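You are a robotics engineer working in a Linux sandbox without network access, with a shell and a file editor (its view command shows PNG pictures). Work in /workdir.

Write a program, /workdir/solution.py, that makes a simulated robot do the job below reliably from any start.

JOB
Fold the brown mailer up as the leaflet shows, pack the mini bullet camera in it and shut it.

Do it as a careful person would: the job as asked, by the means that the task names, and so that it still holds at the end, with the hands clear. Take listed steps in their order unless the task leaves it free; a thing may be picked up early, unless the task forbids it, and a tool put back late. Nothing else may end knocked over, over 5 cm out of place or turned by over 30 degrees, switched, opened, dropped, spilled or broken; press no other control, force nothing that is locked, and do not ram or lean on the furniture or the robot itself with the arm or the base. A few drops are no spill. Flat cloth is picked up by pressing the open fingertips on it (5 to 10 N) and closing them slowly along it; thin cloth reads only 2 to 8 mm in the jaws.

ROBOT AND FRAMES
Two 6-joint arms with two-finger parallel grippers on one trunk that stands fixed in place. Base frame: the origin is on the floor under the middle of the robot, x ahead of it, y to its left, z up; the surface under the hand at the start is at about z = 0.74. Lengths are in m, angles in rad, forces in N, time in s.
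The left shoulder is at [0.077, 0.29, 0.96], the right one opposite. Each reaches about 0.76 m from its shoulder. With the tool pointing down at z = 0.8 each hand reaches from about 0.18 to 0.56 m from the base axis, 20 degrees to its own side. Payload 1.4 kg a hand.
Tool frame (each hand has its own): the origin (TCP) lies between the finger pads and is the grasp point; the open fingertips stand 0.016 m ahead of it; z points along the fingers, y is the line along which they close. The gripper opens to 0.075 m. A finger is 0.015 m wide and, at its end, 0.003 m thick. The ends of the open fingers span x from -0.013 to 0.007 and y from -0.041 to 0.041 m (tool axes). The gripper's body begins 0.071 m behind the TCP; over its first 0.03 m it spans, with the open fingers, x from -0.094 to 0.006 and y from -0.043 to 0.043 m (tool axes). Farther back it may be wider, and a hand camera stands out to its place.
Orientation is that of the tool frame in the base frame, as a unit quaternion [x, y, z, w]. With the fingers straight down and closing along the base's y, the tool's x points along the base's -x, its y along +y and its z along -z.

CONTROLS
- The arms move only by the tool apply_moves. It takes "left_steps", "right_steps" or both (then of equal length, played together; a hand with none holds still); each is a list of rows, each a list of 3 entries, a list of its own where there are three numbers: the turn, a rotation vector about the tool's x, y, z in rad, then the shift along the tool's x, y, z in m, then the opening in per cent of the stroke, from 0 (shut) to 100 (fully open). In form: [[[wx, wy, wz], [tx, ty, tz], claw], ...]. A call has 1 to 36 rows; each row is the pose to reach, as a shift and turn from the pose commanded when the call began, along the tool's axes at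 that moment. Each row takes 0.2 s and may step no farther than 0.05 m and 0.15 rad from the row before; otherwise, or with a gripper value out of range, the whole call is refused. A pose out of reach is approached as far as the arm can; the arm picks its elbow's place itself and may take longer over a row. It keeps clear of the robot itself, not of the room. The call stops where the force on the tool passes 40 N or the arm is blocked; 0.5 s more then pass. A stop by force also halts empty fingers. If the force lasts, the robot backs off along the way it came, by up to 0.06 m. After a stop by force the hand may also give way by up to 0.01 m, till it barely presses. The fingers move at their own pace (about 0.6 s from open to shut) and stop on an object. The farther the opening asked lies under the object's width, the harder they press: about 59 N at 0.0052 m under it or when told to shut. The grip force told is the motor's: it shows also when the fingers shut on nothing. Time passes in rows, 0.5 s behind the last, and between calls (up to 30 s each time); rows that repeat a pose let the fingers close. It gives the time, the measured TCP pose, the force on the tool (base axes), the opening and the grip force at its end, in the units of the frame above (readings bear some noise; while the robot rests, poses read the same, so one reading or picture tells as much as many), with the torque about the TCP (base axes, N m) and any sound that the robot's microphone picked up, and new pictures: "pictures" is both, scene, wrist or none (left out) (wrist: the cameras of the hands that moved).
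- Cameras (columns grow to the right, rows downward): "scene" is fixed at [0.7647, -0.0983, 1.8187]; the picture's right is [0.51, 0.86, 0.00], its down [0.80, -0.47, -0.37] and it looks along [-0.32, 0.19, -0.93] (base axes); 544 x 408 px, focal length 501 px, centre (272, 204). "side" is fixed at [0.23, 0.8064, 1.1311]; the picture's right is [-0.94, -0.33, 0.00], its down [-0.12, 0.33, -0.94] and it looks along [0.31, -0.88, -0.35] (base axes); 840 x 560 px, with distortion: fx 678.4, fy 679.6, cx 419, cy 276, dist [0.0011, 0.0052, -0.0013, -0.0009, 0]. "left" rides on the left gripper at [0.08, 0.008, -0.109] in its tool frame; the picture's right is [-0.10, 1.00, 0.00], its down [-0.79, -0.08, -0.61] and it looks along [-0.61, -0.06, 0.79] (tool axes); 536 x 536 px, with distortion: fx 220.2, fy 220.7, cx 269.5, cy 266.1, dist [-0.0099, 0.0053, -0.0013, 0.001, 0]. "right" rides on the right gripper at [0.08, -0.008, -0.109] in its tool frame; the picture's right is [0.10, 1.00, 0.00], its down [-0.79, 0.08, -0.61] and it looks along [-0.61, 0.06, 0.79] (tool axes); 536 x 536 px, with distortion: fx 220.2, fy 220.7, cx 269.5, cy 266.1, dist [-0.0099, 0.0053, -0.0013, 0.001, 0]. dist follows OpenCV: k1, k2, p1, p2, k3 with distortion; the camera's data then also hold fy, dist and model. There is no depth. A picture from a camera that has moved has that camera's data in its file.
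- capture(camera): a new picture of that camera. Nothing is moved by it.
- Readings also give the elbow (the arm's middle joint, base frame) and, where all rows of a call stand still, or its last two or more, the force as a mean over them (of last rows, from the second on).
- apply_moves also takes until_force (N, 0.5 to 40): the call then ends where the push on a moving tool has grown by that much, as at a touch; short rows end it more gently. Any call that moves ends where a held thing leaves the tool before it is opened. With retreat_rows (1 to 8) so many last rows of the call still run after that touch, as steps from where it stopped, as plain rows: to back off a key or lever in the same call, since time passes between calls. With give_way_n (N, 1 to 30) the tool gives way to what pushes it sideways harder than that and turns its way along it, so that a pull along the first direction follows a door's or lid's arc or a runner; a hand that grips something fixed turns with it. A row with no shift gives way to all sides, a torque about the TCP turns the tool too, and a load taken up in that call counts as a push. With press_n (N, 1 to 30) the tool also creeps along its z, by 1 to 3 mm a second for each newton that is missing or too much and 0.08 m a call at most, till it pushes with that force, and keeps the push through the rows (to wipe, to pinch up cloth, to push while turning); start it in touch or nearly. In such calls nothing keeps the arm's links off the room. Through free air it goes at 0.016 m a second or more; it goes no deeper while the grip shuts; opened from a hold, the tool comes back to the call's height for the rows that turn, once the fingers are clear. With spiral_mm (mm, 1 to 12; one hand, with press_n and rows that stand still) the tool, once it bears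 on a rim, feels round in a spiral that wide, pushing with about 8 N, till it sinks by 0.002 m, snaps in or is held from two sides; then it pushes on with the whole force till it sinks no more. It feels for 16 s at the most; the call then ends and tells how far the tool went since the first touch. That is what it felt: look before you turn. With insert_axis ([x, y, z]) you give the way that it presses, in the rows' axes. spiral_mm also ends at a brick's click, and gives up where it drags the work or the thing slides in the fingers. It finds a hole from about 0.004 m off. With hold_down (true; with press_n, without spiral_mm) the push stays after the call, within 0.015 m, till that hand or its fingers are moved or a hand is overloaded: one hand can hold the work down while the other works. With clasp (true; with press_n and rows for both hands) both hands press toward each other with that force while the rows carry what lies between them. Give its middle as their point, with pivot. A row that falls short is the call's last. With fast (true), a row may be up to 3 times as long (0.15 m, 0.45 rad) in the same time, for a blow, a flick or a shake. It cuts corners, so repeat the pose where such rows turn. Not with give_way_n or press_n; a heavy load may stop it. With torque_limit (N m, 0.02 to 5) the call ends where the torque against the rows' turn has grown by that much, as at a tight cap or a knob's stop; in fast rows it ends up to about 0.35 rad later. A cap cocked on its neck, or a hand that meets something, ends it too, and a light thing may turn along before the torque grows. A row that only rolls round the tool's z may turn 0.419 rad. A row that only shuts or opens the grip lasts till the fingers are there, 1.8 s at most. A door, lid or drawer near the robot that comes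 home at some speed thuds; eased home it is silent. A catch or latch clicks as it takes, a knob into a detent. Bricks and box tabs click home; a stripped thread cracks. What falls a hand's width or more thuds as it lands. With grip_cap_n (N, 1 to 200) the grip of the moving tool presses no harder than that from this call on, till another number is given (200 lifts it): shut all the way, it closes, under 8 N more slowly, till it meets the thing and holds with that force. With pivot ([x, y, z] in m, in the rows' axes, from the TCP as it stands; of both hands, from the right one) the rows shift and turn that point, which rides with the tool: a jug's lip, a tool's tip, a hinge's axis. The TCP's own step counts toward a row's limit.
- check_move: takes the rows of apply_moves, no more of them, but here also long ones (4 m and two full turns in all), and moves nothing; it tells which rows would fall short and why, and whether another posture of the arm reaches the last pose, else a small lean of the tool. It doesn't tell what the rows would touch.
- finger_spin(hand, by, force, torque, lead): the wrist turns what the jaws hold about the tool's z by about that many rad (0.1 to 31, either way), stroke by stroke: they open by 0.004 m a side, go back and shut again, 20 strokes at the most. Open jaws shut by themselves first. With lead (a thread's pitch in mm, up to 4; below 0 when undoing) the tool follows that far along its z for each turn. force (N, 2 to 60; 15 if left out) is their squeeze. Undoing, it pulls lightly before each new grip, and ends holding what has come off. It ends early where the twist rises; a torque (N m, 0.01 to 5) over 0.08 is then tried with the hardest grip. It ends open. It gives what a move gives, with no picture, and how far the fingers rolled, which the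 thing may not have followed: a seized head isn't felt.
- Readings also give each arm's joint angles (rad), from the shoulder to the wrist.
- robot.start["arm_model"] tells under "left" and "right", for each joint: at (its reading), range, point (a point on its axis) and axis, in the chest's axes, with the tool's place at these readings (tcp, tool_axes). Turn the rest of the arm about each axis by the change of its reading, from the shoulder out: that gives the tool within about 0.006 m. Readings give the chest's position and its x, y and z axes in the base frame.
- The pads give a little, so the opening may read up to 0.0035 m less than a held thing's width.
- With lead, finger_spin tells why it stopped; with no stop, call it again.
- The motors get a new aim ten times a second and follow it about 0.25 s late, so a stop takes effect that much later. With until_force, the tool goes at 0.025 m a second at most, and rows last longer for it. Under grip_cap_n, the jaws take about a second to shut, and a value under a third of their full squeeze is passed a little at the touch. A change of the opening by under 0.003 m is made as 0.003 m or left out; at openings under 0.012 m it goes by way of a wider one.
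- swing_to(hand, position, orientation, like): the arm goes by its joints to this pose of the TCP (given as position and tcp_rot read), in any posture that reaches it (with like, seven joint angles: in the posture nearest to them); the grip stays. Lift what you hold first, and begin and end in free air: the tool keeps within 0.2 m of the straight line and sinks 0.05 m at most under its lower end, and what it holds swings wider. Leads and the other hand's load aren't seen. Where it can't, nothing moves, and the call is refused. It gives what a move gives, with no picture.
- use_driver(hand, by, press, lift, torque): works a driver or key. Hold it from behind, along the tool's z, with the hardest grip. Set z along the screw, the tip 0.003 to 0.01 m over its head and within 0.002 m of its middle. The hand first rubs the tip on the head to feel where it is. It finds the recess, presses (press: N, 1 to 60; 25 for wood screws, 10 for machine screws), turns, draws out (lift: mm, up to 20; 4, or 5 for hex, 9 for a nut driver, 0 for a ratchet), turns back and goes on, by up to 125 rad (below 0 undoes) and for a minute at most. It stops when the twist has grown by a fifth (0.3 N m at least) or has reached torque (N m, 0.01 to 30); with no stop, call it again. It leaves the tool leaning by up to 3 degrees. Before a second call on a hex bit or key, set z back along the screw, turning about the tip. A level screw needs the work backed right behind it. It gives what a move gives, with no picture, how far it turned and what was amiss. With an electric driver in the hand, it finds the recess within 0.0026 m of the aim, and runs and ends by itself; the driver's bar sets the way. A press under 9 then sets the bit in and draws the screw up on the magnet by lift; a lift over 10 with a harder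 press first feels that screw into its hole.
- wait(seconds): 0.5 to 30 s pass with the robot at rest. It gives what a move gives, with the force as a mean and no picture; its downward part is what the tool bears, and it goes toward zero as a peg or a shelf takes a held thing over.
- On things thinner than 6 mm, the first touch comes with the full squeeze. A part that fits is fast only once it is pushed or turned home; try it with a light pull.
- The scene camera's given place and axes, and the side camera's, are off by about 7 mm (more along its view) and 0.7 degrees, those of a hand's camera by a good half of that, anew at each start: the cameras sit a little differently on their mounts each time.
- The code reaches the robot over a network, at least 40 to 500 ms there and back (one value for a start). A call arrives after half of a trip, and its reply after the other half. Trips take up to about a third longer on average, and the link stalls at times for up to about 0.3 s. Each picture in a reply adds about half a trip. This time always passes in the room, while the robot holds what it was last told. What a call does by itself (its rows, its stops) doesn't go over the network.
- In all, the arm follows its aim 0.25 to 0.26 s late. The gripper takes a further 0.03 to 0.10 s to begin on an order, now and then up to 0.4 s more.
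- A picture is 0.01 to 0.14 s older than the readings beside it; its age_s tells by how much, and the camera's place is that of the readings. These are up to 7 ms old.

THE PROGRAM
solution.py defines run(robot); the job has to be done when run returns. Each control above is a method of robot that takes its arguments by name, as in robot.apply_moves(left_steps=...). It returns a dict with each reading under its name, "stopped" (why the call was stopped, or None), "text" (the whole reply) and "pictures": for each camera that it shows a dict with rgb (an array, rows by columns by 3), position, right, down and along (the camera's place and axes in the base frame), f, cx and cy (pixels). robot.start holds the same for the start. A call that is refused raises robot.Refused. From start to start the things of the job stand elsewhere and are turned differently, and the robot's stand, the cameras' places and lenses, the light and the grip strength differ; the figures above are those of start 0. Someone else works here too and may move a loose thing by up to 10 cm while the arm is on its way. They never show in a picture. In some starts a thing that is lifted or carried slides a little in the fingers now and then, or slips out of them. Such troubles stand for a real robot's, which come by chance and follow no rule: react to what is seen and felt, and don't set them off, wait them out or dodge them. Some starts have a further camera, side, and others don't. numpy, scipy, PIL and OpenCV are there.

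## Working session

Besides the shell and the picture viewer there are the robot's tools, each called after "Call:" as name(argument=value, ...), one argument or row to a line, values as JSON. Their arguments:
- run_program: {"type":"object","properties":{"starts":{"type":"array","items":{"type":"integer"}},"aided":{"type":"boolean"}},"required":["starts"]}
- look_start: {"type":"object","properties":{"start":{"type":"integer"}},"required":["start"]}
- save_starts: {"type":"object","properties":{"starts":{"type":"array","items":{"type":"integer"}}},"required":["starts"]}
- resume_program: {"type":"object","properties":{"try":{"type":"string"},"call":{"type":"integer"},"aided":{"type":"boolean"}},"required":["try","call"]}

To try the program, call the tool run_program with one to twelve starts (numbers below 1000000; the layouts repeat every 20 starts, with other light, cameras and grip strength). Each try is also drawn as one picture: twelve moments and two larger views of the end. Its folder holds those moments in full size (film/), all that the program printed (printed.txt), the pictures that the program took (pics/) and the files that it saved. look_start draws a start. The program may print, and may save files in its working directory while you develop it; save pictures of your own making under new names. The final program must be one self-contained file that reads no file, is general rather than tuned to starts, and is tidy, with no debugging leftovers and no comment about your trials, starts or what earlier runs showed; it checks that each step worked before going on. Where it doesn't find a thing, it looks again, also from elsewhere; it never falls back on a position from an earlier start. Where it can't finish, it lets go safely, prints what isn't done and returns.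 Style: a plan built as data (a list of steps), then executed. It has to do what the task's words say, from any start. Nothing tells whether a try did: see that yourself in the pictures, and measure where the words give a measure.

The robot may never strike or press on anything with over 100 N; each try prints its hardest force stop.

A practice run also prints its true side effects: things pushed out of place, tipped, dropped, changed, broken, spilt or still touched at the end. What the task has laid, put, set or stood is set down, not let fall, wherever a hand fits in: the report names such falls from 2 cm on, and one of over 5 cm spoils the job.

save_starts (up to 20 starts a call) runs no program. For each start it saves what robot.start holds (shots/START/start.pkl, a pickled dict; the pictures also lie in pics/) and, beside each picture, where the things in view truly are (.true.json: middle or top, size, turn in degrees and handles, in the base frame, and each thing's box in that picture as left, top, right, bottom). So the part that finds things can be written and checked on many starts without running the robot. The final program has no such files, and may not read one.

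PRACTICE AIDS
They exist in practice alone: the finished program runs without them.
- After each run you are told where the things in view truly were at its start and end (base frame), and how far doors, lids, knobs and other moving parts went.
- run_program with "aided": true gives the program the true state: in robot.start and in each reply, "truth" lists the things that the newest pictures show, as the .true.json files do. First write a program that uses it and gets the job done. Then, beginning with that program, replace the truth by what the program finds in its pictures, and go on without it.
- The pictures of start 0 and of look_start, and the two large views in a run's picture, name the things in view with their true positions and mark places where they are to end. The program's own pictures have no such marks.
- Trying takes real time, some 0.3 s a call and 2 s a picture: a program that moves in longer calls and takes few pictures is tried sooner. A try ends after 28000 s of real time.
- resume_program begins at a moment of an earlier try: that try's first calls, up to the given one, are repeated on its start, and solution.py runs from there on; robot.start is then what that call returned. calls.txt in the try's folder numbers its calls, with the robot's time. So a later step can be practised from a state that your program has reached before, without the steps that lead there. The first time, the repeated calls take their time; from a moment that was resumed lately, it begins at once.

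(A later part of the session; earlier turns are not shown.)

```bash
cd /workdir && cat src/d_steps.py
```

```text
# ---------------------------------------------------------------- the hands' ways

FINGER = 3.0        # the thickness of a fingertip
SIDE_CREASES = ('outer wall', 'wall top', 'inner wall')
FREE_AHEAD = 550.0  # the leaflet stands beyond this
BLADE = np.vstack([np.linspace((tip, y, 16), (root, 2 * y, -71), 40) for tip, root in [(5, 6), (-9, -60)] for y in (-FINGER, FINGER)])


def stance(lean=0.0, tilt=0.0, roll=90.0, azimuth=0.0):
    """The hand leans toward the azimuth and tilts to the right of it; with a roll of +-90 its jaws close along the azimuth."""
    return turn(z=azimuth) @ turn(y=lean) @ turn(x=tilt) @ turn(z=roll)


def steps_between(first, last, step):
    return np.linspace(first, last, int(np.ceil(abs(last - first) / step)) + 1)


def pinch_ways(mailer, name, along, flip, lean, tilt, press, dip=4.0):
    """Bends a flap up with one hand: one fingertip stands behind the crease, the other takes the edge, and the hand rolls."""
    crease, length, angle = mailer.crease(name), PANELS[name].length, mailer.angles[name]
    inset = min(STROKE - 7 - length * cos(angle), 28)
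    level = -dip if length * sin(angle) < 6 else 2

    def pinch(roll, width, push=0.0, lift=0.0):
        return aim(crease, (-inset, along, CARD / 2 + lift), stance(-roll, tilt, 90 * flip), width, flip, (0, 0, -push))

    depth = length * sin(angle - max(level, -2)) - inset * sin(level)
    rolling = []
    for roll in steps_between(level, lean, 0.6):
        slope = np.degrees(np.arcsin(min((depth + inset * sin(roll)) / length, 0.8)))
        rolling.append(pinch(roll, length * cos(slope) + inset * cos(roll), press - max(roll, 0) / 8).opened(0))
    return {'above': [pinch(level, STROKE, lift=20 + length * sin(angle))],
            'land': [pinch(level, STROKE, press)],
            'shut': rolling[:1], 'roll': rolling[1:], 'unroll': [pinch(lean / 2, STROKE, 14)],
            'leave': [pinch(0, STROKE, 4), pinch(0, STROKE, lift=length + 10)]}


@dataclass
class Grip:
    """How a hand holds a panel by its edge: where its fingertips are, and how it is tilted in the panel's plane."""
    side: str
    panel: str
    out: float
    along: float = 0.0
    tilt: float = 0.0
    flip: int = 1

    def on(self, mailer, width=0.0, press=0.0, moment=np.zeros(3)):
        face = mailer.face(self.panel)
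        return aim(face, (self.out, self.along, 0), stance(90, self.tilt, 90 * self.flip), width,
                   force=face[2, :3] * -press, moment=moment @ face[:3, :3])


def bearing(state, name, out, along, attitude, push=0.0, width=0.0, finger=0):
    """A finger bears on a flap's outer face, its tip behind the point (out, along); `attitude` is in the mailer's frame."""
    face = state.face(name)
    point = place(inverse(state.frame) @ face, (out, along, 0))
    tool = aim(state.frame, point, attitude, width, finger).tool
    blade = BLADE * (1, 0.5 if finger else 1, 1) + (0, finger * (width + FINGER) / 2, 0)
    own, (low, high) = place(inverse(face) @ tool, blade), PANELS[name].bounds
    over = np.all((own[:, :2] > low) & (own[:, :2] < high), axis=1)
    tool = shift(*-face[:3, 2] * (own[over, 2].max() + CARD / 2)) @ tool
    tool = shift(z=max(0, TABLE_Z + 4 - place(tool, blade)[:, 2].min())) @ tool
    force = face[:3, 2] * push
    return Aim(tool, width, force, np.cross(tool[:3, :3] @ (TIP + (0, finger * width / 2, 0)), force))


def floor_ways(mailer, side, u=15.0, v=45.0, tilt=30.0, lean=0.0, press=25.0):
    """The shut fingers press the floor down, from the hand's own side."""
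    s = SIDES[side]

    def at(push=0.0):
        return aim(mailer.frame, (u, s * v, CARD), stance(lean, -s * tilt, -90 * s), force=(0, 0, -push))

    return {'above': [at().moved(z=70).drawn_back(20)], 'land': [at(press)], 'leave': [at(), at().moved(z=70).drawn_back(30)]}


def middle_ways(mailer, side):
    return floor_ways(mailer, side, 14, 8, 34, press=28)


def raise_ways(mailer, station, final, angle, tilt, flip):
    """Raises the back wall by its left ear: the mailer slides to its station, then the ear straightens as the wall comes over."""
    name = 'left back ear'
    grip = Grip('left', name, 27, -4, tilt, flip)

    def at(wall, part=1.0):
        state = mailer.toward(station, part).folded({'back wall': wall, name: np.interp(wall, (36, 92), (angle, 0))})
        return grip.on(state, press=wall / 15, moment=-state.crease('back wall')[:3, 1] * 1.5 * mailer.spring('back wall', wall))

    sliding = [at(np.interp(part, (0, 1), (mailer.angles['back wall'], 36)), part) for part in np.linspace(0, 1, 7)]
    upright = mailer.toward(station, 1).folded({'back wall': 77, name: 16})
    easing = [grip.on(upright.folded({'back wall': wall, name: (118 - wall) / 3}), press=wall / 30) for wall in (118, 104, 90, 78)]
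    easing += [grip.on(upright.toward(final, part)) for part in (0.5, 1)]
    reach, opened = Aim(sliding[0].tool, 64), Aim(easing[-1].tool, 30)
    return {'above': [reach.moved(z=50)], 'reach': [reach], 'shut': sliding[:1], 'slide': sliding[1:],
            'rise': [at(wall) for wall in steps_between(42, 104, 6)], 'over': [at(wall) for wall in steps_between(110, 130, 7)],
            'ease': easing, 'open': [opened], 'leave': [opened.drawn_back(45), opened.drawn_back(45).moved(-90, 50, 15)]}


def front_wall_ways(mailer, most, along=42, tilt=37):
    """One finger scoops the lifted front wall up and over, and presses it down so far that it stays upright."""
    name = 'front wall'

    def at(angle, push=1.0):
        lean, width, out = (np.interp(angle, (30, 70, 130), keys) for keys in ((-29, -12, -5), (46, 36, 26), (50, 46, 47)))
        force = push * max(mailer.spring(name, angle), 0) / 34
        return bearing(mailer.folded({name: angle}), name, out, -along, stance(lean, -tilt, -90), force, width, -1)

    outward, rest = mailer.crease(name)[:3, 0], mailer.angles[name]
    first, last = at(rest, 0).moved(*18 * outward), at(88, 0).moved(*10 * outward)
    return {'above': [first.moved(z=40)], 'reach': [first], 'lift': [at(angle) for angle in steps_between(rest, max(rest, 60), 4)],
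            'sweep': [at(angle) for angle in steps_between(max(rest, 60), 112, 6)],
            'flatten': [at(angle) for angle in steps_between(124, most, 8)],
            'leave': [at(angle, 0) for angle in (130, 115, 100)] + [last, last.moved(z=45)]}


def nudge_ways(mailer, side, angle):
    """Pushes the front wall to an angle near its own, from the inside or from the outside."""
    s = SIDES[side]
    inward = 1 if angle > mailer.angles['front wall'] else -1

    def at(wall, clear=0.0):
        face = mailer.folded({'front wall': wall}).face('front wall')
        u, _, z = place(inverse(mailer.frame) @ face, (52, 0, 0))
        return aim(mailer.frame, (u - inward * (6 + clear), s * 45, z - 10), stance(-8, -s * 22, -90 * s))

    first = at(mailer.angles['front wall'], 14)
    return {'above': [first.moved(z=45)], 'reach': [first], 'sweep': [at(angle).pushing(mailer.frame[:3, 0] * 3 * inward)],
            'leave': [first, first.moved(z=45)]}


EAR = {  # at three angles of the ear: the hand's lean, tilt and roll, how far the wall gives, and the height of the push
    'back': [(-12, -28, -28), (42, 36, 5), (0, 0, 0), (74, 74, 56), (26, 23, 22)],
    'front': [(-12, -5, 0), (30, 34, 30), (90, 90, 90), (84, 84, 72), (11, 13, 22)]}


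def ear_ways(mailer, side, wall, most):
    """Sweeps an ear round to the inner face of its wall, pushing low so that the wall gives little."""
    name, s, back = f'{side} {wall} ear', SIDES[side], 1 if wall == 'back' else -1
    rest = mailer.angles[name]

    def at(angle, push=True):
        lean, tilt, roll, upright, height = (np.interp(angle, (0, 60, 150), keys) for keys in EAR[wall])
        upright, height = (np.interp(angle - rest, (0, 20), pair) for pair in ((mailer.angles[f'{wall} wall'], upright), (height + 5 + 5 * back, height)))
        state = mailer.folded({name: angle, f'{wall} wall': upright})
        return bearing(state, name, 36, s * back * (29.5 - height), stance(lean, -s * tilt, -s * roll), push * max(mailer.spring(name, angle), 0) / 28)

    first, last = at(rest), at(75, False)
    behind = first.moved(*-15 * mailer.face(name)[:3, 2])
    clear = last.moved(*mailer.frame[:3, 1] * s * 12)
    return {'above': [behind.drawn_back(70)], 'reach': [behind, first],
            'sweep': [at(angle) for angle in steps_between(rest, most, 10)[1:]],
            'leave': [at(angle, False) for angle in (135, 115, 95)] + [clear, clear.drawn_back(60)]}


def tipped(mailer, side, angle):
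    """The mailer, tipped about the edge of its floor on that side."""
    s = SIDES[side]
    return Mailer(mailer.frame @ shift(y=s * 93) @ turn(x=-s * angle) @ shift(y=-s * 93), mailer.angles)


def upright_ways(mailer, side, press=20.0):
    """Takes a folded back ear and presses it down, which holds the mailer and keeps its back wall nearly upright."""
    name, s = f'{side} back ear', SIDES[side]
    grip = Grip(side, name, 28, -s * 2, s * 48, -s)
    reach = grip.on(mailer, 36)
    walls = steps_between(mailer.angles['back wall'], 91, 8)
    states = [mailer.folded({'back wall': wall, name: ear}) for wall, ear in zip(walls, np.linspace(mailer.angles[name], 86, len(walls)))]
    rising = [grip.on(state, press=push) for state, push in zip(states, np.linspace(3, press, len(walls)))]
    eased = states[-1].folded({'back wall': 86.5})
    lever = place(mailer.frame, (50, s * 45, 0)) - place(grip.on(eased).tool, TIP)
    spread = grip.on(eased, press=14, moment=np.cross(lever, (0, 0, -14)))
    opened = grip.on(eased, 30)
    return {'above': [reach.drawn_back(45)], 'reach': [reach], 'shut': rising[:1], 'rise': rising[1:] + [spread],
            'tip': [grip.on(tipped(eased, side, 9), press=6)], 'level': [spread], 'open': [opened.opened(0), opened], 'leave': [opened.drawn_back(60)]}


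def steady_ways(mailer, side, press=10.0, u=-18.0, lean=-43.0, z=26.0):
    """Takes the mailer by a finished side."""
    s = SIDES[side]

    def at(state, width=0.0, push=0.0):
        return aim(state.frame, (u, s * 90, z), stance(lean, 0, 0), width, force=(0, 0, -push))

    reach = at(mailer, 40)
    above = reach.drawn_back(30).moved(z=35)
    return {'above': [above], 'reach': [reach], 'shut': [at(mailer)], 'rise': [at(mailer, push=press)],
            'tip': [at(tipped(mailer, side, 9), push=press / 2)], 'level': [at(mailer, push=press)],
            'open': [at(mailer), reach], 'leave': [above]}


def roll_ways(mailer, side, u=-8.0):
    """Lifts a side by its inner wall and rolls it over the ears; the jaws open round it on the way and squeeze it.

    With the jaws just snug, the hand then wipes down along the side, which drops the tabs into their slots.
    A side that is curled already is pushed up by its outer wall.
    """
    s = SIDES[side]
    names = [f'{side} {part}' for part in SIDE_CREASES]
    rest = np.array([mailer.angles[name] for name in names])

    def at(angles, out, lean, tilt, width, push, finger=-1):
        state = mailer.folded(dict(zip(names, np.maximum(angles, rest))))
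        return bearing(state, names[1 - finger], out, -s * u, stance(-lean, -s * tilt, 0), push, width, s * finger)

    path = [at(key[:3], *key[3:]) for key in ROLL if key[0] > min(rest[0], 85) - 12]
    if rest[1:].sum() > 45:
        path = [at((wall, 0, 0), 46, 32, 42, 36, 2, 1) for wall in steps_between(rest[0], 92, 10)]
        path += [at((92, 0, 0), 46, 32, tilt, width, 2, 1) for tilt, width in ((30, 48), (18, 56))]
        path += [at(key[:3], *key[3:]) for key in ROLL[11:]]
    before = path[0].moved(*s * 40 * mailer.frame[:3, 1])
    low = Aim(path[-1].tool, 7).moved(z=2)
    return {'above': [before.moved(z=40)], 'reach': [before, path[0]], 'sweep': path[1:-1],
            'squeeze': [low.opened(width) for width in (18, 13, 7) for _ in range(3)],
            'work in': [low.moved(z=z).opened(width) for snug in (11.6, 10.8, 10)
                        for z, width in [(2, 15)] * 3 + [(2, snug)] * 3 + [(-0.5, snug)] + [(-3, snug)] * 4],
            'open': [low.opened(34)], 'leave': [low.opened(34).drawn_back(70)]}


ROLL = [  # the three creases; where the finger bears; lean, tilt, opening; push
    (12, 6, 6, 35, 5, 42, 0, 0), (24, 7, 7, 34, 8, 42, 0, 1), (36, 7, 6, 32, 11, 42, 0, 1), (48, 6, 5, 30, 14, 40, 0, 1),
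    (60, 6, 5, 28, 18, 37, 0, 1), (72, 6, 4, 25, 22, 33, 0, 1), (84, 6, 4, 22, 26, 28, 0, 2), (92, 12, 7, 20, 30, 22, 10, 3),
    (92, 30, 10, 20, 32, 16, 30, 3), (92, 48, 10, 20, 32, 13, 44, 3), (92, 64, 10, 20, 32, 12, 50, 4), (91, 82, 12, 21, 32, 11, 54, 4),
    (91, 96, 14, 23, 32, 10, 54, 5), (90, 94, 30, 34, 32, 8, 50, 2), (90, 92, 42, 45, 32, 6, 44, 2), (90, 92, 58, 49, 32, 3, 34, 2),
    (90, 90, 70, 51, 32, 1, 26, 2), (90, 90, 84, 50, 32, 0, 14, 0)]


def seat_ways(mailer, side, press, u=0.0):
    """Presses on a rolled side's inner edge, which drives its tabs into the floor's slots."""
    goal = aim(mailer.frame, (u, SIDES[side] * 85, 63), stance(-22, -5 * SIDES[side], -90 * SIDES[side]), force=(0, 0, -press))
    return {'above': [goal.moved(z=30)], 'land': [goal], 'leave': [goal.moved(), goal.moved(z=30).drawn_back(20)]}


def item_ways(frame, tilt, flip, lean, opening=70.0, lift=25.0):
    """Takes or leaves the camera, which lies along the frame's y; the hand tilts along it."""
    def at(width, up=0.0):
        attitude = stance(lean, tilt, 90 * flip)
        return aim(frame, place(attitude, (0, 0, -12)) + (0, 0, ITEM[2] / 2 + up), attitude, width)

    return {'above': [at(opening, 150)], 'reach': [at(opening)], 'shut': [at(0)], 'lifted': [at(0, lift)]}


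def twist_ways(mailer, grip, least, most, lid):
    """Takes a flap of the lid by its edge and twists it forward, while the lid is drawn back to an angle."""
    name = grip.panel

    def at(angle, lean, width=0.0, bend=True):
        state = mailer.folded({name: angle, 'lid': lean})
        return grip.on(state, width, moment=-state.crease(name)[:3, 1] * mailer.spring(name, angle) * bend)

    angles = steps_between(max(mailer.angles[name], least), most, 8)
    lids = np.linspace(mailer.angles['lid'], lid, len(angles))
    reach, last = at(angles[0], lids[0], 44 + least, False), at(set_by(most), lid / 4, 40, False)
    return {'above': [reach.drawn_back(50)], 'reach': [reach], 'shut': [at(angles[0], lids[0])],
            'bend': [at(*pair) for pair in zip(angles, lids)], 'ease': [last.opened(0)], 'open': [last], 'leave': [last.drawn_back(45)]}


def wing_ways(mailer, side, height=47.0):
    """Sweeps a half-bent wing round with one finger while the other opens behind the lid, and squeezes it flat."""
    name, s = f'{side} lid wing', SIDES[side]
    rest, lid = mailer.angles[name], mailer.angles['back wall'] + mailer.angles['lid'] - 90

    def at(angle, width=None, push=True):
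        width = width or np.interp(angle, (40, 80, 110, 130, 150, 166), (20, 60, 60, 46, 28, 11))
        attitude = stance(-lid, -s * 67, -90 * s, s * np.interp(angle, (50, 115), (20, 0)))
        return bearing(mailer.folded({name: angle}), name, 33, s * (50 - height), attitude, push * max(mailer.spring(name, angle), 0) / 33, width, -s)

    first, last = at(rest), at(105, 56, False)
    behind = first.moved(*-16 * mailer.face(name)[:3, 2])
    outward = s * 50 * mailer.frame[:3, 1]
    return {'above': [behind.moved(*outward)], 'reach': [behind, first], 'sweep': [at(angle) for angle in steps_between(rest, 135, 10)[1:]],
            'squeeze': [at(angle, push=False) for angle in (150, 166)], 'leave': [at(135, 44, False), last, last.moved(*outward)]}


def rim_ways(mailer, side, press=20.0, u=6.0, tilt=24.0, lean=-9.0):
    """Holds the mailer down by the top of a side wall, beside the lid's wing."""
    s = SIDES[side]
    goal = aim(mailer.frame, (u, s * 91, 62), stance(lean, -s * tilt, 0), 7, force=(0, -s * press / 8, -press))
    beside = goal.moved(*s * 25 * mailer.frame[:3, 1] + (0, 0, 22))
    return {'above': [beside], 'land': [goal], 'leave': [goal.moved(), beside]}


CLOSE = {  # the lid's and the tuck flap's angles; how far below the ridge the two fingers bear
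    'bend': [(6, 62, 42, 16), (12, 76, 42, 18), (16, 90, 42, 22), (19, 104, 41, 28), (21, 118, 40, 34), (22, 128, 39, 38), (22, 137, 38, 38)],
    'lower': [(30, 136, 37, 37), (38, 135, 36, 36), (47, 134, 35, 36), (55, 133, 34, 38), (63, 130, 32, 41), (71, 122, 29, 43)]}


def lid_at(mailer, angle, tuck):
    return mailer.folded({'lid': angle + 90 - mailer.angles['back wall'], 'tuck flap': tuck})


def outside_of(mailer, name, out, along):
    """A point on a panel's outer face, in the mailer's frame."""
    return place(inverse(mailer.frame) @ mailer.face(name), (out, along, -CARD / 2))


def close_ways(mailer, along, tilt):
    """The jaws pinch the ridge between lid and tuck flap and take it down till the flap is inside; the far finger presses the lid home."""
    rest = mailer.angles['back wall'] + mailer.angles['lid'] - 90, mailer.angles['tuck flap']

    def pinch(lid, tuck, near, far):
        lid, tuck = np.maximum((lid, tuck), rest)
        state, tilted = lid_at(mailer, lid, tuck), tilt * np.interp(lid + tuck, (70, 170), (1, 0))
        near, far = outside_of(state, 'tuck flap', near, along), outside_of(state, 'lid', PANELS['lid'].length - far, along)
        du, _, dz = far - near
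        spare = np.interp(tuck, (90, 114), (8, 0))
        push = np.interp(tuck - rest[1], (0, 50), (0, 2.5)) * np.array([sin(lid), 0, -cos(lid)])
        return aim(mailer.frame, near + (0, 0, 7 * sin(tilted)), stance(-max(atan(dz, du), 0), -tilted, -90), np.hypot(du, dz) + spare, -1, push)

    def press(lid, lean, width, push=3.0):
        return aim(mailer.frame, outside_of(lid_at(mailer, lid, 90), 'lid', 64, along), stance(lean, 0, -90), width, 1, (0, 0, -push))

    first = pinch(*rest, 42, 12).moved(*-6 * mailer.face('tuck flap')[:3, 2])
    return {'above': [first.moved(z=18)], 'reach': [first], **{part: [pinch(*key) for key in keys] for part, keys in CLOSE.items()},
            'press': [press(75, -12, 44), press(78, -3, 70), press(90, -3, 70), press(90, -3, 70, 15)],
            'leave': [press(90, -3, 70, 0), press(90, -3, 70).moved(z=50)]}


def lid_ways(mailer, press):
    """Presses a lid home whose flaps are inside."""
    goal = aim(mailer.frame, (-32, 10, 61), stance(-5, -10, -90), force=(0, 0, -press))
    return {'above': [goal.moved(z=55)], 'reach': [goal.moved(z=3), goal], 'leave': [goal.moved(), goal.moved(z=55)]}


def carry_states(mailer, station, limit=np.inf):
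    """The mailer on its way to another place, never farther out than `limit`."""
    distance, angle = gap(mailer.frame, mailer.toward(station, 1).frame)
    states = [mailer.toward(station, part) for part in steps_between(0, 1, 1 / max(distance / 30, angle / 8, 1))]
    return [Mailer(shift(x=min(0, limit - state.corners()[:, 0].max())) @ state.frame, state.angles) for state in states]


HANDLES = [Grip('left', name, 27, along, tilt, flip) for name, along, tilts, flip in [
    ('left outer wall', 18, (-43, -55), -1), ('front wall', 0, (10, -10, 25), 1), ('left back ear', 0, (42, 55, 65, 30), -1)] for tilt in tilts]


def handles(mailer):
    """The grips that the mailer can be slid by, the firmest first."""
    rolled, raised = mailer.angles['left outer wall'] > 80, mailer.angles['front wall'] > 50
    return [grip for grip in HANDLES if {'left outer wall': rolled, 'front wall': raised}.get(grip.panel, not rolled)]


def carry_ways(mailer, station, grip):
    """Slides the mailer to a station."""
    states = carry_states(mailer, station)
    reach, opened = grip.on(mailer, 36), grip.on(states[-1], 30)
    return {'above': [reach.drawn_back(60)], 'reach': [reach], 'shut': [grip.on(mailer)],
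            'carry': [grip.on(state, press=2) for state in states], 'open': [opened], 'leave': [opened.drawn_back(60)]}


def drag_ways(mailer, station, angle, tilt, high):
    """Takes the lifted left back ear and draws the blank to a station by it, which bends the ear upright."""
    name = 'left back ear'
    grip = Grip('left', name, (4 + 20 * cos(angle)) / sin(angle), 6, tilt, -1)
    taken = mailer.folded({name: max(angle, mailer.angles[name])})
    reach, outward = grip.on(taken, 40), taken.crease(name)[:3, 0] * 35
    states = carry_states(taken, station, max(mailer.corners()[:, 0].max(), FREE_AHEAD))
    bends = np.linspace(taken.angles[name], 98, len(states))
    eased = grip.on(states[-1].folded({name: 62}))
    return {'above': [reach.moved(*outward + (0, 0, high))], 'reach': [reach.moved(*outward), reach], 'shut': [grip.on(taken, press=1)],
            'carry': [grip.on(state.folded({name: bend}), press=1) for state, bend in zip(states, bends)],
            'ease': [eased], 'open': [eased.opened(18)], 'leave': [eased.opened(18).drawn_back(70)]}
```

```bash
cd /workdir && cat src/e_job.py
```

```text
# ---------------------------------------------------------------- the job

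RAISING, RAISED, BENCH = np.array([(350, 80, 42), (355, 30, 0), (425, 20, -2)], float)     # x, y, heading
ANYWHERE, NEAR, CLOSE_BY = np.inf, (40, 45, 20), (25, 25, 7)     # how far from the bench the mailer may be
LOCKED = {'front wall': 89, 'back wall': 89.5, '{} front ear': 90, '{} back ear': 90, '{} outer wall': 90, '{} wall top': 86, '{} inner wall': 94}
ASIDE = shift(420, -420, TABLE_Z)


def hovering(x, y, z):
    return Aim(shift(x, y, z) @ DOWN, STROKE)


class Job:
    def __init__(self, robot):
        self.arms = Arms(robot)
        self.eyes = Eyes(self.arms)
        self.item = None            # the bullet camera's frame, where it was last seen
        self.taken = None           # while it is carried: the ways that put it back
        self.holding = None         # the hand that holds the mailer, and the function that lays out its ways
        self.held = {}              # those ways
        self.choice = {}            # what was chosen for the ways that were laid out last
        self.resting = set()
        self.clicks = dict.fromkeys(SIDES, 0)
        self.worked = dict.fromkeys(SIDES)      # what was last done to each side
        self.attempt = 0            # how often the present step has been tried before
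        self.pressed = 0            # how often the lid has been

    @property
    def mailer(self):
        return self.eyes.belief.mailer

    def angle(self, name):
        return self.eyes.belief[name][0]

    def is_at(self, station, within):
        return np.all(np.abs(self.eyes.belief['mailer'] - station) < within)

    def variant(self, *values):
        """Another of these at each try of a step."""
        return values[self.attempt % len(values)]

    # ---- looking and getting there

    def look(self, *outcomes, slid=4.0, hands=SIDES):
        self.eyes.look([*self.eyes.fixed, *hands], slid, outcomes or [{}])

    def look_across(self, side, *outcomes):
        """Looks from low beside the mailer, where a gap under the lid shows best."""
        s = SIDES[side]
        self.rest(OTHER[side])
        self.travel(side, aim(self.mailer.frame, (0, s * 125, 125), stance(0, -s * 30, -s * 90), STROKE))
        self.look(*outcomes, hands=[side])

    def correct(self, side):
        self.arms.correct(side, np.radians(self.eyes.belief[f'{side} joints']))

    def travel(self, side, goal, load=0.0):
        other = OTHER[side]
        self.resting.discard(side)
        self.correct(side)
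        self.arms.travel(side, goal, Obstacles(FURNITURE + self.mailer.blocks(), balls(other, self.arms.arm[other].aim, True), load))

    def rest(self, side):
        if side not in self.resting:
            self.travel(side, hovering(360, 310 * SIDES[side], 920))
            self.resting.add(side)

    def approach(self, side, make, see=None, **choices):
        """Goes above a place of work, looks from there, and lays out the hand's ways from what it sees."""
        for _ in range(4):
            self.choice = easiest(side, partial(make, self.mailer), **choices)
            self.travel(side, *make(self.mailer, **self.choice)['above'])
            (see or partial(self.look, slid=1.5, hands=[side]))()
            self.correct(side)
            ways = make(self.mailer, **self.choice)
            if gap(self.arms.tool(side), ways['above'][0].tool)[0] < 20:
                self.arms.move(side, ways['above'], rest=0)
                return ways
        raise Trouble('things keep moving')

    def grasp(self, side, ways, force=200):
        self.arms.move(side, ways['reach'], pace=12)
        self.arms.move(side, ways['shut'], pace=100, rest=3, grip=force)

    def prepare(self, side, make):
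        """Has the hand that does no work hold the mailer in the given way, or else rest."""
        if self.holding != (side, make):
            self.let_go()
            self.rest(OTHER[side] if make else side)
            if make:
                self.hold(side, make)

    def hold(self, side, make):
        self.held = self.approach(side, partial(make, side=side))
        self.holding = side, make
        if 'land' in self.held:
            self.arms.press(side, *self.held['land'])
        else:
            self.grasp(side, self.held)
            self.arms.move(side, self.held['rise'])
        self.look({'back wall': 86} if make is upright_ways else {}, hands=[OTHER[side]])

    def let_go(self):
        if self.holding:
            side = self.holding[0]
            self.rest(OTHER[side])
            self.arms.move(side, self.held.get('open', []) + self.held['leave'], pace=25)
            if self.holding[1] is upright_ways and not any(self.clicks.values()):
                self.eyes.expect('back wall', 68, 6)
            self.holding = None

    def back_off(self):
        """Sets down what is carried and frees both hands, the one that holds the mailer last."""
        if self.taken:
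            with suppress(Trouble):
                self.travel('right', *self.taken['lifted'], load=ITEM[1] / 2)
            self.put_item(self.taken)
        for side in sorted(SIDES, key=lambda side: bool(self.holding) and side == self.holding[0]):
            if self.holding and side == self.holding[0]:
                with suppress(Trouble):
                    self.let_go()
            if side not in self.resting:
                self.arms.withdraw(side)
                with suppress(Trouble):
                    self.rest(side)
        self.holding = None

    def recover(self):
        """Frees the hands and looks anew, if need be from other places."""
        self.back_off()
        for side, y in ((None, 0), ('left', 130), ('right', -110), ('left', 30)):
            with suppress(Trouble):
                if side:
                    self.rest(OTHER[side])
                    self.travel(side, hovering(320, y, 990))
                return self.look(slid=10)
        raise Trouble('the mailer is not found')

    # ---- the bullet camera

    def survey(self, _):
        dx, dy = self.variant((0, 0), (-30, 50), (25, -40), (-30, -40))
        for side in ('right', 'left'):
            self.arms.travel(side, hovering(340 + dx, (340 + dy) * SIDES[side], 950), Obstacles(FURNITURE))
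        earlier = dict(zip(SIDES, self.eyes.take(SIDES)))
        self.eyes.find_blank('scene', 240, 60)
        x, y, _ = self.eyes.belief['mailer']
        x, y = np.clip(x + 10, 320, 390) + dx, np.clip(y + 70, 180, 310) + dy
        for side, across in (('left', y), ('right', y - 310)):
            self.travel(side, hovering(x, across, 950))
            self.eyes.find_blank(side, 60, 10, earlier[side])
        if 'side' in self.eyes.fixed:
            try:
                self.eyes.find_blank('side', 40, 5)
            except Trouble:
                self.eyes.fixed.remove('side')
        self.find_item()

    def find_item(self):
        for y in (None, -200, -400, -30):
            if y:
                self.rest('left')
                self.travel('right', hovering(390, y, 950))
            self.eyes.take(['scene', 'right'])
            frame = self.eyes.item((440, -200), 330, 0.72)
            if frame is not None:
                self.item = frame
                return
        raise Trouble('the bullet camera is not seen')

    def see_item(self):
        self.eyes.take(['right'])
        frame = self.eyes.item(self.item[:2, 3], 42, 0.33)
        if frame is None:
            return self.find_item()
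        self.item = frame @ turn(z=180 * round((heading(self.item) - heading(frame)) / 180))

    def take_item(self, side, **choices):
        """Lifts the camera a little; tells the hand's attitude to it."""
        def make(_, half, **attitude):
            return item_ways(self.item @ turn(z=half), **attitude)

        ways = self.approach(side, make, self.see_item, half=(0, 180), **choices)
        self.grasp(side, ways, 30)
        if not self.has_item():
            raise Trouble('the bullet camera is not between the fingers')
        self.taken = ways
        self.arms.move(side, ways['lifted'])
        return {name: self.choice[name] for name in choices}

    def put_item(self, ways):
        """Takes the camera to a place and sets it down, unless it has slipped out on the way."""
        self.arms.move('right', ways['lifted'], pace=30)
        if self.has_item():
            self.arms.move('right', [ways['shut'][0].moved(z=-1)], pace=10)
            self.arms.move('right', ways['reach'], rest=3)
        self.taken = None
        self.arms.move('right', ways['above'])

    def set_aside(self, side):
        attitude = self.take_item(side, tilt=(0, 15, 30, -15, -30), flip=(1, -1), lean=(0, -10, 10))
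        here = self.arms.arm[side].aim

        def make(half):
            ways = item_ways(ASIDE @ turn(z=half), **attitude)
            return {**ways, 'lifted': [here.toward(ways['lifted'][0], part) for part in np.linspace(0.1, 1, 10)]}

        self.put_item(make(**easiest(side, make, half=(0, 180, 25, -25, 155, -155))))
        self.item = ASIDE
        self.see_item()

    def pack(self, side):
        def inside():
            return self.mailer.frame @ shift(2, 0, CARD) @ turn(z=-8)

        attitude = self.take_item(side, tilt=(25,), flip=(1,), lean=(-10,))
        beside = item_ways(shift(y=-180) @ inside(), **attitude)['lifted'][0]
        self.arms.move(side, [beside], pace=30, rest=0)
        self.travel(side, *item_ways(inside(), lift=85, **attitude)['lifted'], load=ITEM[1] / 2)
        self.look(hands=[side])
        self.correct(side)
        self.item = inside()
        self.put_item(item_ways(self.item, opening=56, lift=85, **attitude))
        self.see_item()
        self.look()

    def has_item(self):
        return self.arms.width('right') > ITEM[0] - 12

    def is_aside(self):
        return self.item[1, 3] < -350

    def is_packed(self):
        """The camera lies inside, clear of where the lid's flaps go down."""
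        corners = place(inverse(self.mailer.frame) @ self.item, [ITEM * (x, y, 0) for x, y in product((-0.5, 0.5), repeat=2)])
        return np.all((corners[:, :2] > (-42, -78)) & (corners[:, :2] < (58, 78)))

    # ---- the folds

    def pinch_up(self, side, name, along, lean, flips, squeeze):
        arms = self.arms
        make = partial(pinch_ways, name=name, along=along, press=self.variant(27, 27, 23, 30, 21))
        ways = self.approach(side, make, lean=(lean, lean - 6, lean - 12), tilt=(0, -10, 10, -20, 20), flip=flips)
        higher = arms.press(side, *ways['land'])
        ways = {key: [replace(goal, tool=shift(z=higher) @ goal.tool) for goal in way] for key, way in ways.items()}
        with suppress(Trouble):     # a finger that slips off the edge may stop the arm
            arms.move(side, ways['shut'], pace=100, rest=3, grip=squeeze)
            if arms.width(side) > 30:
                arms.move(side, ways['roll'])
                arms.move(side, ways['unroll'], pace=30)
        arms.move(side, ways['leave'], pace=30)
        self.look({name: max(self.angle(name), 20)}, slid=8)

    def drag(self, side):
        ways = self.approach(side, partial(drag_ways, station=RAISING), high=(45, 20), angle=(50, 60, 70, 80), tilt=(0, -10, 10, -15, 20))
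        self.grasp(side, ways)
        for part in ('carry', 'ease', 'open', 'leave'):
            self.arms.move(side, ways[part], rest=2)
        x, y, _ = place(ways['ease'][0].tool, TIP) - place(turn(z=RAISING[2]), (78, 100, 0))
        self.eyes.expect('mailer', (x, y, RAISING[2]), 10)
        self.look({'left back ear': 50}, slid=12)

    def raise_back(self, side):
        arms, other = self.arms, OTHER[side]
        ways = self.approach(side, partial(raise_ways, station=RAISED, final=BENCH + (10, -2, 5), angle=70, tilt=42, flip=-1))
        self.grasp(side, ways)
        arms.move(side, ways['slide'])
        self.eyes.expect('mailer', RAISED, 8)
        self.look({'back wall': 30, 'left back ear': 70}, slid=10, hands=[other])
        floor = self.approach(other, partial(floor_ways, side=other, u=-28, v=-10, tilt=25, lean=-10, press=20))
        arms.press(other, *floor['land'])
        arms.move(side, ways['rise'])
        arms.move(other, [floor['leave'][0].moved(*away) for away in ((0, 0, 0), (-30, -40, 70), (-50, -150, 120))])
        arms.move(side, ways['over'])
        arms.settle(side, 16, 2)
        arms.move(side, ways['ease'])
        arms.move(side, ways['open'], rest=3)
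        arms.move(side, ways['leave'])
        self.eyes.expect('mailer', BENCH, 10)
        self.look({'back wall': 66, 'left back ear': 18}, slid=12)

    def raise_front(self, side, most, force):
        arms = self.arms
        ways = self.approach(side, partial(front_wall_ways, most=most))
        arms.follow(side, ways['reach'], 2)
        arms.move(side, ways['lift'], pace=10)
        if arms.miss(side) > 20:
            raise Trouble('the finger is caught')
        arms.move(side, ways['sweep'])
        arms.follow(side, ways['flatten'], force)
        arms.settle(side, force, 2)
        arms.move(side, ways['leave'], pace=25)
        self.look({'front wall': 87, 'left front ear': -15, 'right front ear': -15})

    def sweep(self, side, make, bent, most=12.0):
        ways = self.approach(side, partial(make, side=side))
        self.arms.move(side, ways['reach'], pace=12)
        self.arms.move(side, ways['sweep'], pace=12 if 'squeeze' in ways else 20)
        if most:
            self.arms.settle(side, most)
        if 'squeeze' in ways:
            self.arms.move(side, ways['squeeze'], pace=12, rest=2, grip=200)
        self.arms.move(side, ways['leave'], pace=25)
        self.look(bent)

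    def nudge(self, side, angle):
        beyond = angle + (angle - self.angle('front wall')) / 2
        self.sweep(side, partial(nudge_ways, angle=beyond), {'front wall': angle}, most=0)

    def roll(self, side):
        arms, other, names = self.arms, OTHER[side], [f'{side} {name}' for name in SIDE_CREASES]
        ways = self.approach(side, partial(roll_ways, side=side))
        rest, clicks = {name: self.angle(name) for name in names}, arms.clicks
        flat = rest[names[0]] < 24
        if flat:
            arms.move(other, self.held['tip'], pace=10)
        arms.move(side, ways['reach'], pace=15)
        if flat:
            arms.move(other, self.held['level'], pace=10)
            self.look(dict(zip(names, (11, 6, 6))), hands=[side])
            if self.angle(names[0]) < 5 or not 80 < self.angle('back wall') < 93:
                raise Trouble('the mailer has slipped')
            self.correct(side)
            ways = roll_ways(self.mailer.folded(rest), side)
        arms.move(side, ways['sweep'], pace=10, grip=200)
        if arms.miss(side) < 18:
            arms.move(side, ways['squeeze'], pace=10)
            arms.move(side, ways['work in'], pace=10)
        arms.move(side, ways['open'], rest=2)
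        arms.move(side, ways['leave'])
        self.worked[side] = 'rolled'
        self.clicks[side] += arms.clicks - clicks
        self.look(*(dict(zip(names, angles)) for angles in ((90, 78, 102), (55, 47, 67))))

    def seat(self, side):
        arms, clicks = self.arms, self.arms.clicks
        u = self.variant(0, 22, -22)
        ways = self.approach(side, partial(seat_ways, side=side, press=8, u=u))
        higher = arms.press(side, *ways['land'])
        for press in (18, 26, 34):
            goal = seat_ways(self.mailer, side, press, u)['land'][0]
            arms.move(side, [replace(goal, tool=shift(z=higher) @ goal.tool)], rest=2)
            if press > 20 and self.clicks[side] + arms.clicks - clicks >= 2:
                break
        arms.move(side, ways['leave'])
        self.worked[side] = 'pressed'
        self.clicks[side] += arms.clicks - clicks
        if self.clicks[side] >= 2:
            for name, angle in LOCKED.items():
                self.eyes.belief.lock(name.format(side), angle)
        self.look(*({f'{side} {name}': angle for name, angle in zip(SIDE_CREASES, angles)} for angles in ((90, 84, 96), (55, 47, 67))))

    def set_straight(self, within):
        """Slides the mailer back to where both hands reach all of it."""
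        for _ in range(2):
            if self.is_at(BENCH, within):
                return
            self.prepare('right', None)
            ways = self.approach('left', partial(carry_ways, station=BENCH), grip=handles(self.mailer))
            self.grasp('left', ways)
            self.arms.move('left', ways['carry'])
            self.arms.settle('left', 4)
            self.arms.move('left', ways['open'], rest=3)
            self.arms.move('left', ways['leave'])
            self.eyes.expect('mailer', BENCH, 8)
            self.look(slid=10)

    def twist(self, side, grip, least, most, lid):
        ways = self.approach(side, partial(twist_ways, grip=grip, least=least, most=most, lid=lid))
        self.grasp(side, ways)
        for part in ('bend', 'ease', 'open', 'leave'):
            self.arms.move(side, ways[part], rest=2)
        self.look({grip.panel: set_by(most), 'lid': -3})

    def close(self, side):
        arms, other = self.arms, OTHER[side]
        ways = self.approach(side, close_ways, along=(28, 45), tilt=(40, 50, 30))
        choice, rest, self.pressed = self.choice, {name: self.angle(name) for name in ('lid', 'tuck flap')}, 0
        arms.move(side, ways['reach'], pace=12)
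        for part, keys in CLOSE.items():
            lid, tuck = max(keys[-1][0], rest['lid']), keys[-1][1]
            arms.follow(side, ways[part], 6)
            self.look({'lid': lid, 'tuck flap': tuck}, {'lid': lid + 10, 'tuck flap': 80})
            if self.angle('lid') < lid - 14 or self.angle('tuck flap') < 96:
                raise Trouble('the tuck flap has got away')
            if not self.holding:
                self.hold(other, rim_ways)
            self.correct(side)
            ways = close_ways(self.mailer.folded(rest), **choice)
        arms.move(side, ways['press'], pace=10)
        arms.move(side, ways['leave'], pace=10)
        self.eyes.expect('lid', 85, 5)
        self.let_go()
        self.look_across(side, {'lid': 86, 'tuck flap': 92}, {'lid': 50, 'tuck flap': 85})

    def is_shut(self, least):
        return self.angle('lid') > least and self.angle('tuck flap') > 60

    def press_lid(self, side):
        ways = self.approach(side, partial(lid_ways, press=min(13 + 6 * self.pressed, 25)))
        self.arms.move(side, ways['reach'], pace=8, rest=3)
        self.arms.move(side, ways['leave'])
        self.pressed += 1
        self.look_across(side, {'lid': 90, 'tuck flap': 90})


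# ---------------------------------------------------------------- the plan

@dataclass
class Step:
    goal: str
    hand: str
    act: callable
    done: callable
    hold: callable = None   # how the other hand holds the mailer meanwhile
    within: tuple = CLOSE_BY
    back: int = 0           # how many steps to go back when it fails
    tries: int = 3
    needed: bool = True


def bent(name, least, most=180):
    return lambda job: least < job.angle(name) < most


def ear_step(side, wall):
    name = f'{side} {wall} ear'
    most, leaning = {'front': (148, 78), 'back': (160, 54)}[wall]
    make = partial(ear_ways, wall=wall, most=most)
    return Step(f'fold the {name} in', side, partial(Job.sweep, make=make, bent={name: 82, f'{wall} wall': leaning}), bent(name, 70),
                floor_ways, tries=4)


def side_steps(side, hold):
    return [Step(f'roll the {side} side over its ears', side, Job.roll,
                 lambda job: job.clicks[side] or job.worked[side] == 'rolled' and job.angle(f'{side} outer wall') > 82,
                 hold, back=int(hold is upright_ways), tries=8),
            Step(f'click the {side} tabs into their slots', side, Job.seat,
                 lambda job: job.worked[side] == 'pressed' and job.clicks[side] >= 2, None if hold is upright_ways else hold, NEAR, back=1, tries=5)]


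def wing_steps(side):
    name, s = f'{side} lid wing', SIDES[side]
    twist = partial(Job.twist, grip=Grip(side, name, 22, -12 * s, 32 * s, -s), least=20, most=95, lid=0)
    return [Step(f'bend the {name}', side, twist, bent(name, 33), steady_ways),
            Step(f'crease the {name} square', side, partial(Job.sweep, make=wing_ways, bent={name: 87}, most=0), bent(name, 76), steady_ways, back=1)]


PLAN = [
    Step('find the blank and the bullet camera', 'left', Job.survey, lambda job: job.item is not None, within=ANYWHERE, tries=4),
    Step('set the bullet camera aside', 'right', Job.set_aside, Job.is_aside, within=ANYWHERE, tries=5),
    Step('lift the left back ear', 'left', partial(Job.pinch_up, name='left back ear', along=6, lean=42, flips=(-1, 1), squeeze=9),
         bent('left back ear', 19), within=ANYWHERE, tries=8),
    Step('draw the blank within reach of both hands', 'left', Job.drag,
         lambda job: job.is_at(RAISING, (55, 35, 10)) and job.angle('left back ear') > 32, within=ANYWHERE, back=1, tries=4),
    Step('raise the back wall', 'left', Job.raise_back, bent('back wall', 48), within=ANYWHERE, back=2),
    Step('lift the front wall', 'left', partial(Job.pinch_up, name='front wall', along=-40, lean=33, flips=(1,), squeeze=11),
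         bent('front wall', 14), within=NEAR, tries=10),
    Step('raise the front wall', 'left', partial(Job.raise_front, most=157, force=24), bent('front wall', 74), middle_ways, NEAR, back=1, tries=4),
    Step('crease the front wall further', 'left', partial(Job.raise_front, most=162, force=28), bent('front wall', 86), middle_ways, NEAR,
         tries=2, needed=False),
    Step('lean the front wall out, clear of its ears', 'left', partial(Job.nudge, angle=78), bent('front wall', 0, 85), floor_ways, tries=2, needed=False),
    ear_step('left', 'front'),
    ear_step('left', 'back'),
    ear_step('right', 'front'),
    ear_step('right', 'back'),
    Step('set the front wall upright', 'right', partial(Job.nudge, angle=88.5), bent('front wall', 85.5, 90.5), floor_ways, needed=False),
    *side_steps('left', upright_ways),
    *side_steps('right', steady_ways),
    Step('pack the bullet camera', 'right', Job.pack, Job.is_packed, tries=5),
    Step('bend the tuck flap', 'left', partial(Job.twist, grip=Grip('left', 'tuck flap', 28, 40, -50), least=0, most=110, lid=-30),
         bent('tuck flap', 40), steady_ways),
    *wing_steps('left'),
    *wing_steps('right'),
    Step('lower the lid with its flaps inside', 'left', Job.close, partial(Job.is_shut, least=64), within=ANYWHERE, tries=5),
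    Step('press the lid home', 'left', Job.press_lid, lambda job: job.pressed and job.is_shut(83.5), within=ANYWHERE, back=1, tries=4),
]


def execute(job, plan):
    """Does each step that is not done yet. Returns the steps that are left."""
    tried, number = [0] * len(plan), 0
    with suppress(Trouble, job.arms.robot.Refused):
        while number < len(plan):
            step = plan[number]
            spent = tried[number] == step.tries
            if step.done(job) or spent and not step.needed:
                number += 1
                continue
            if spent:
                break
            job.attempt = tried[number]
            tried[number] += 1
            try:
                job.set_straight(step.within)
                job.prepare(OTHER[step.hand], step.hold)
                step.act(job, step.hand)
            except (Trouble, job.arms.robot.Refused) as trouble:
                print(f'{step.goal}: {trouble}')
                job.recover()
            if not step.done(job):
                number -= step.back
    return plan[number:]


def run(robot):
    job = Job(robot)
    left = execute(job, PLAN)
    with suppress(Trouble, robot.Refused):
        job.back_off()
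    for step in left:
        print('not done:', step.goal)
```

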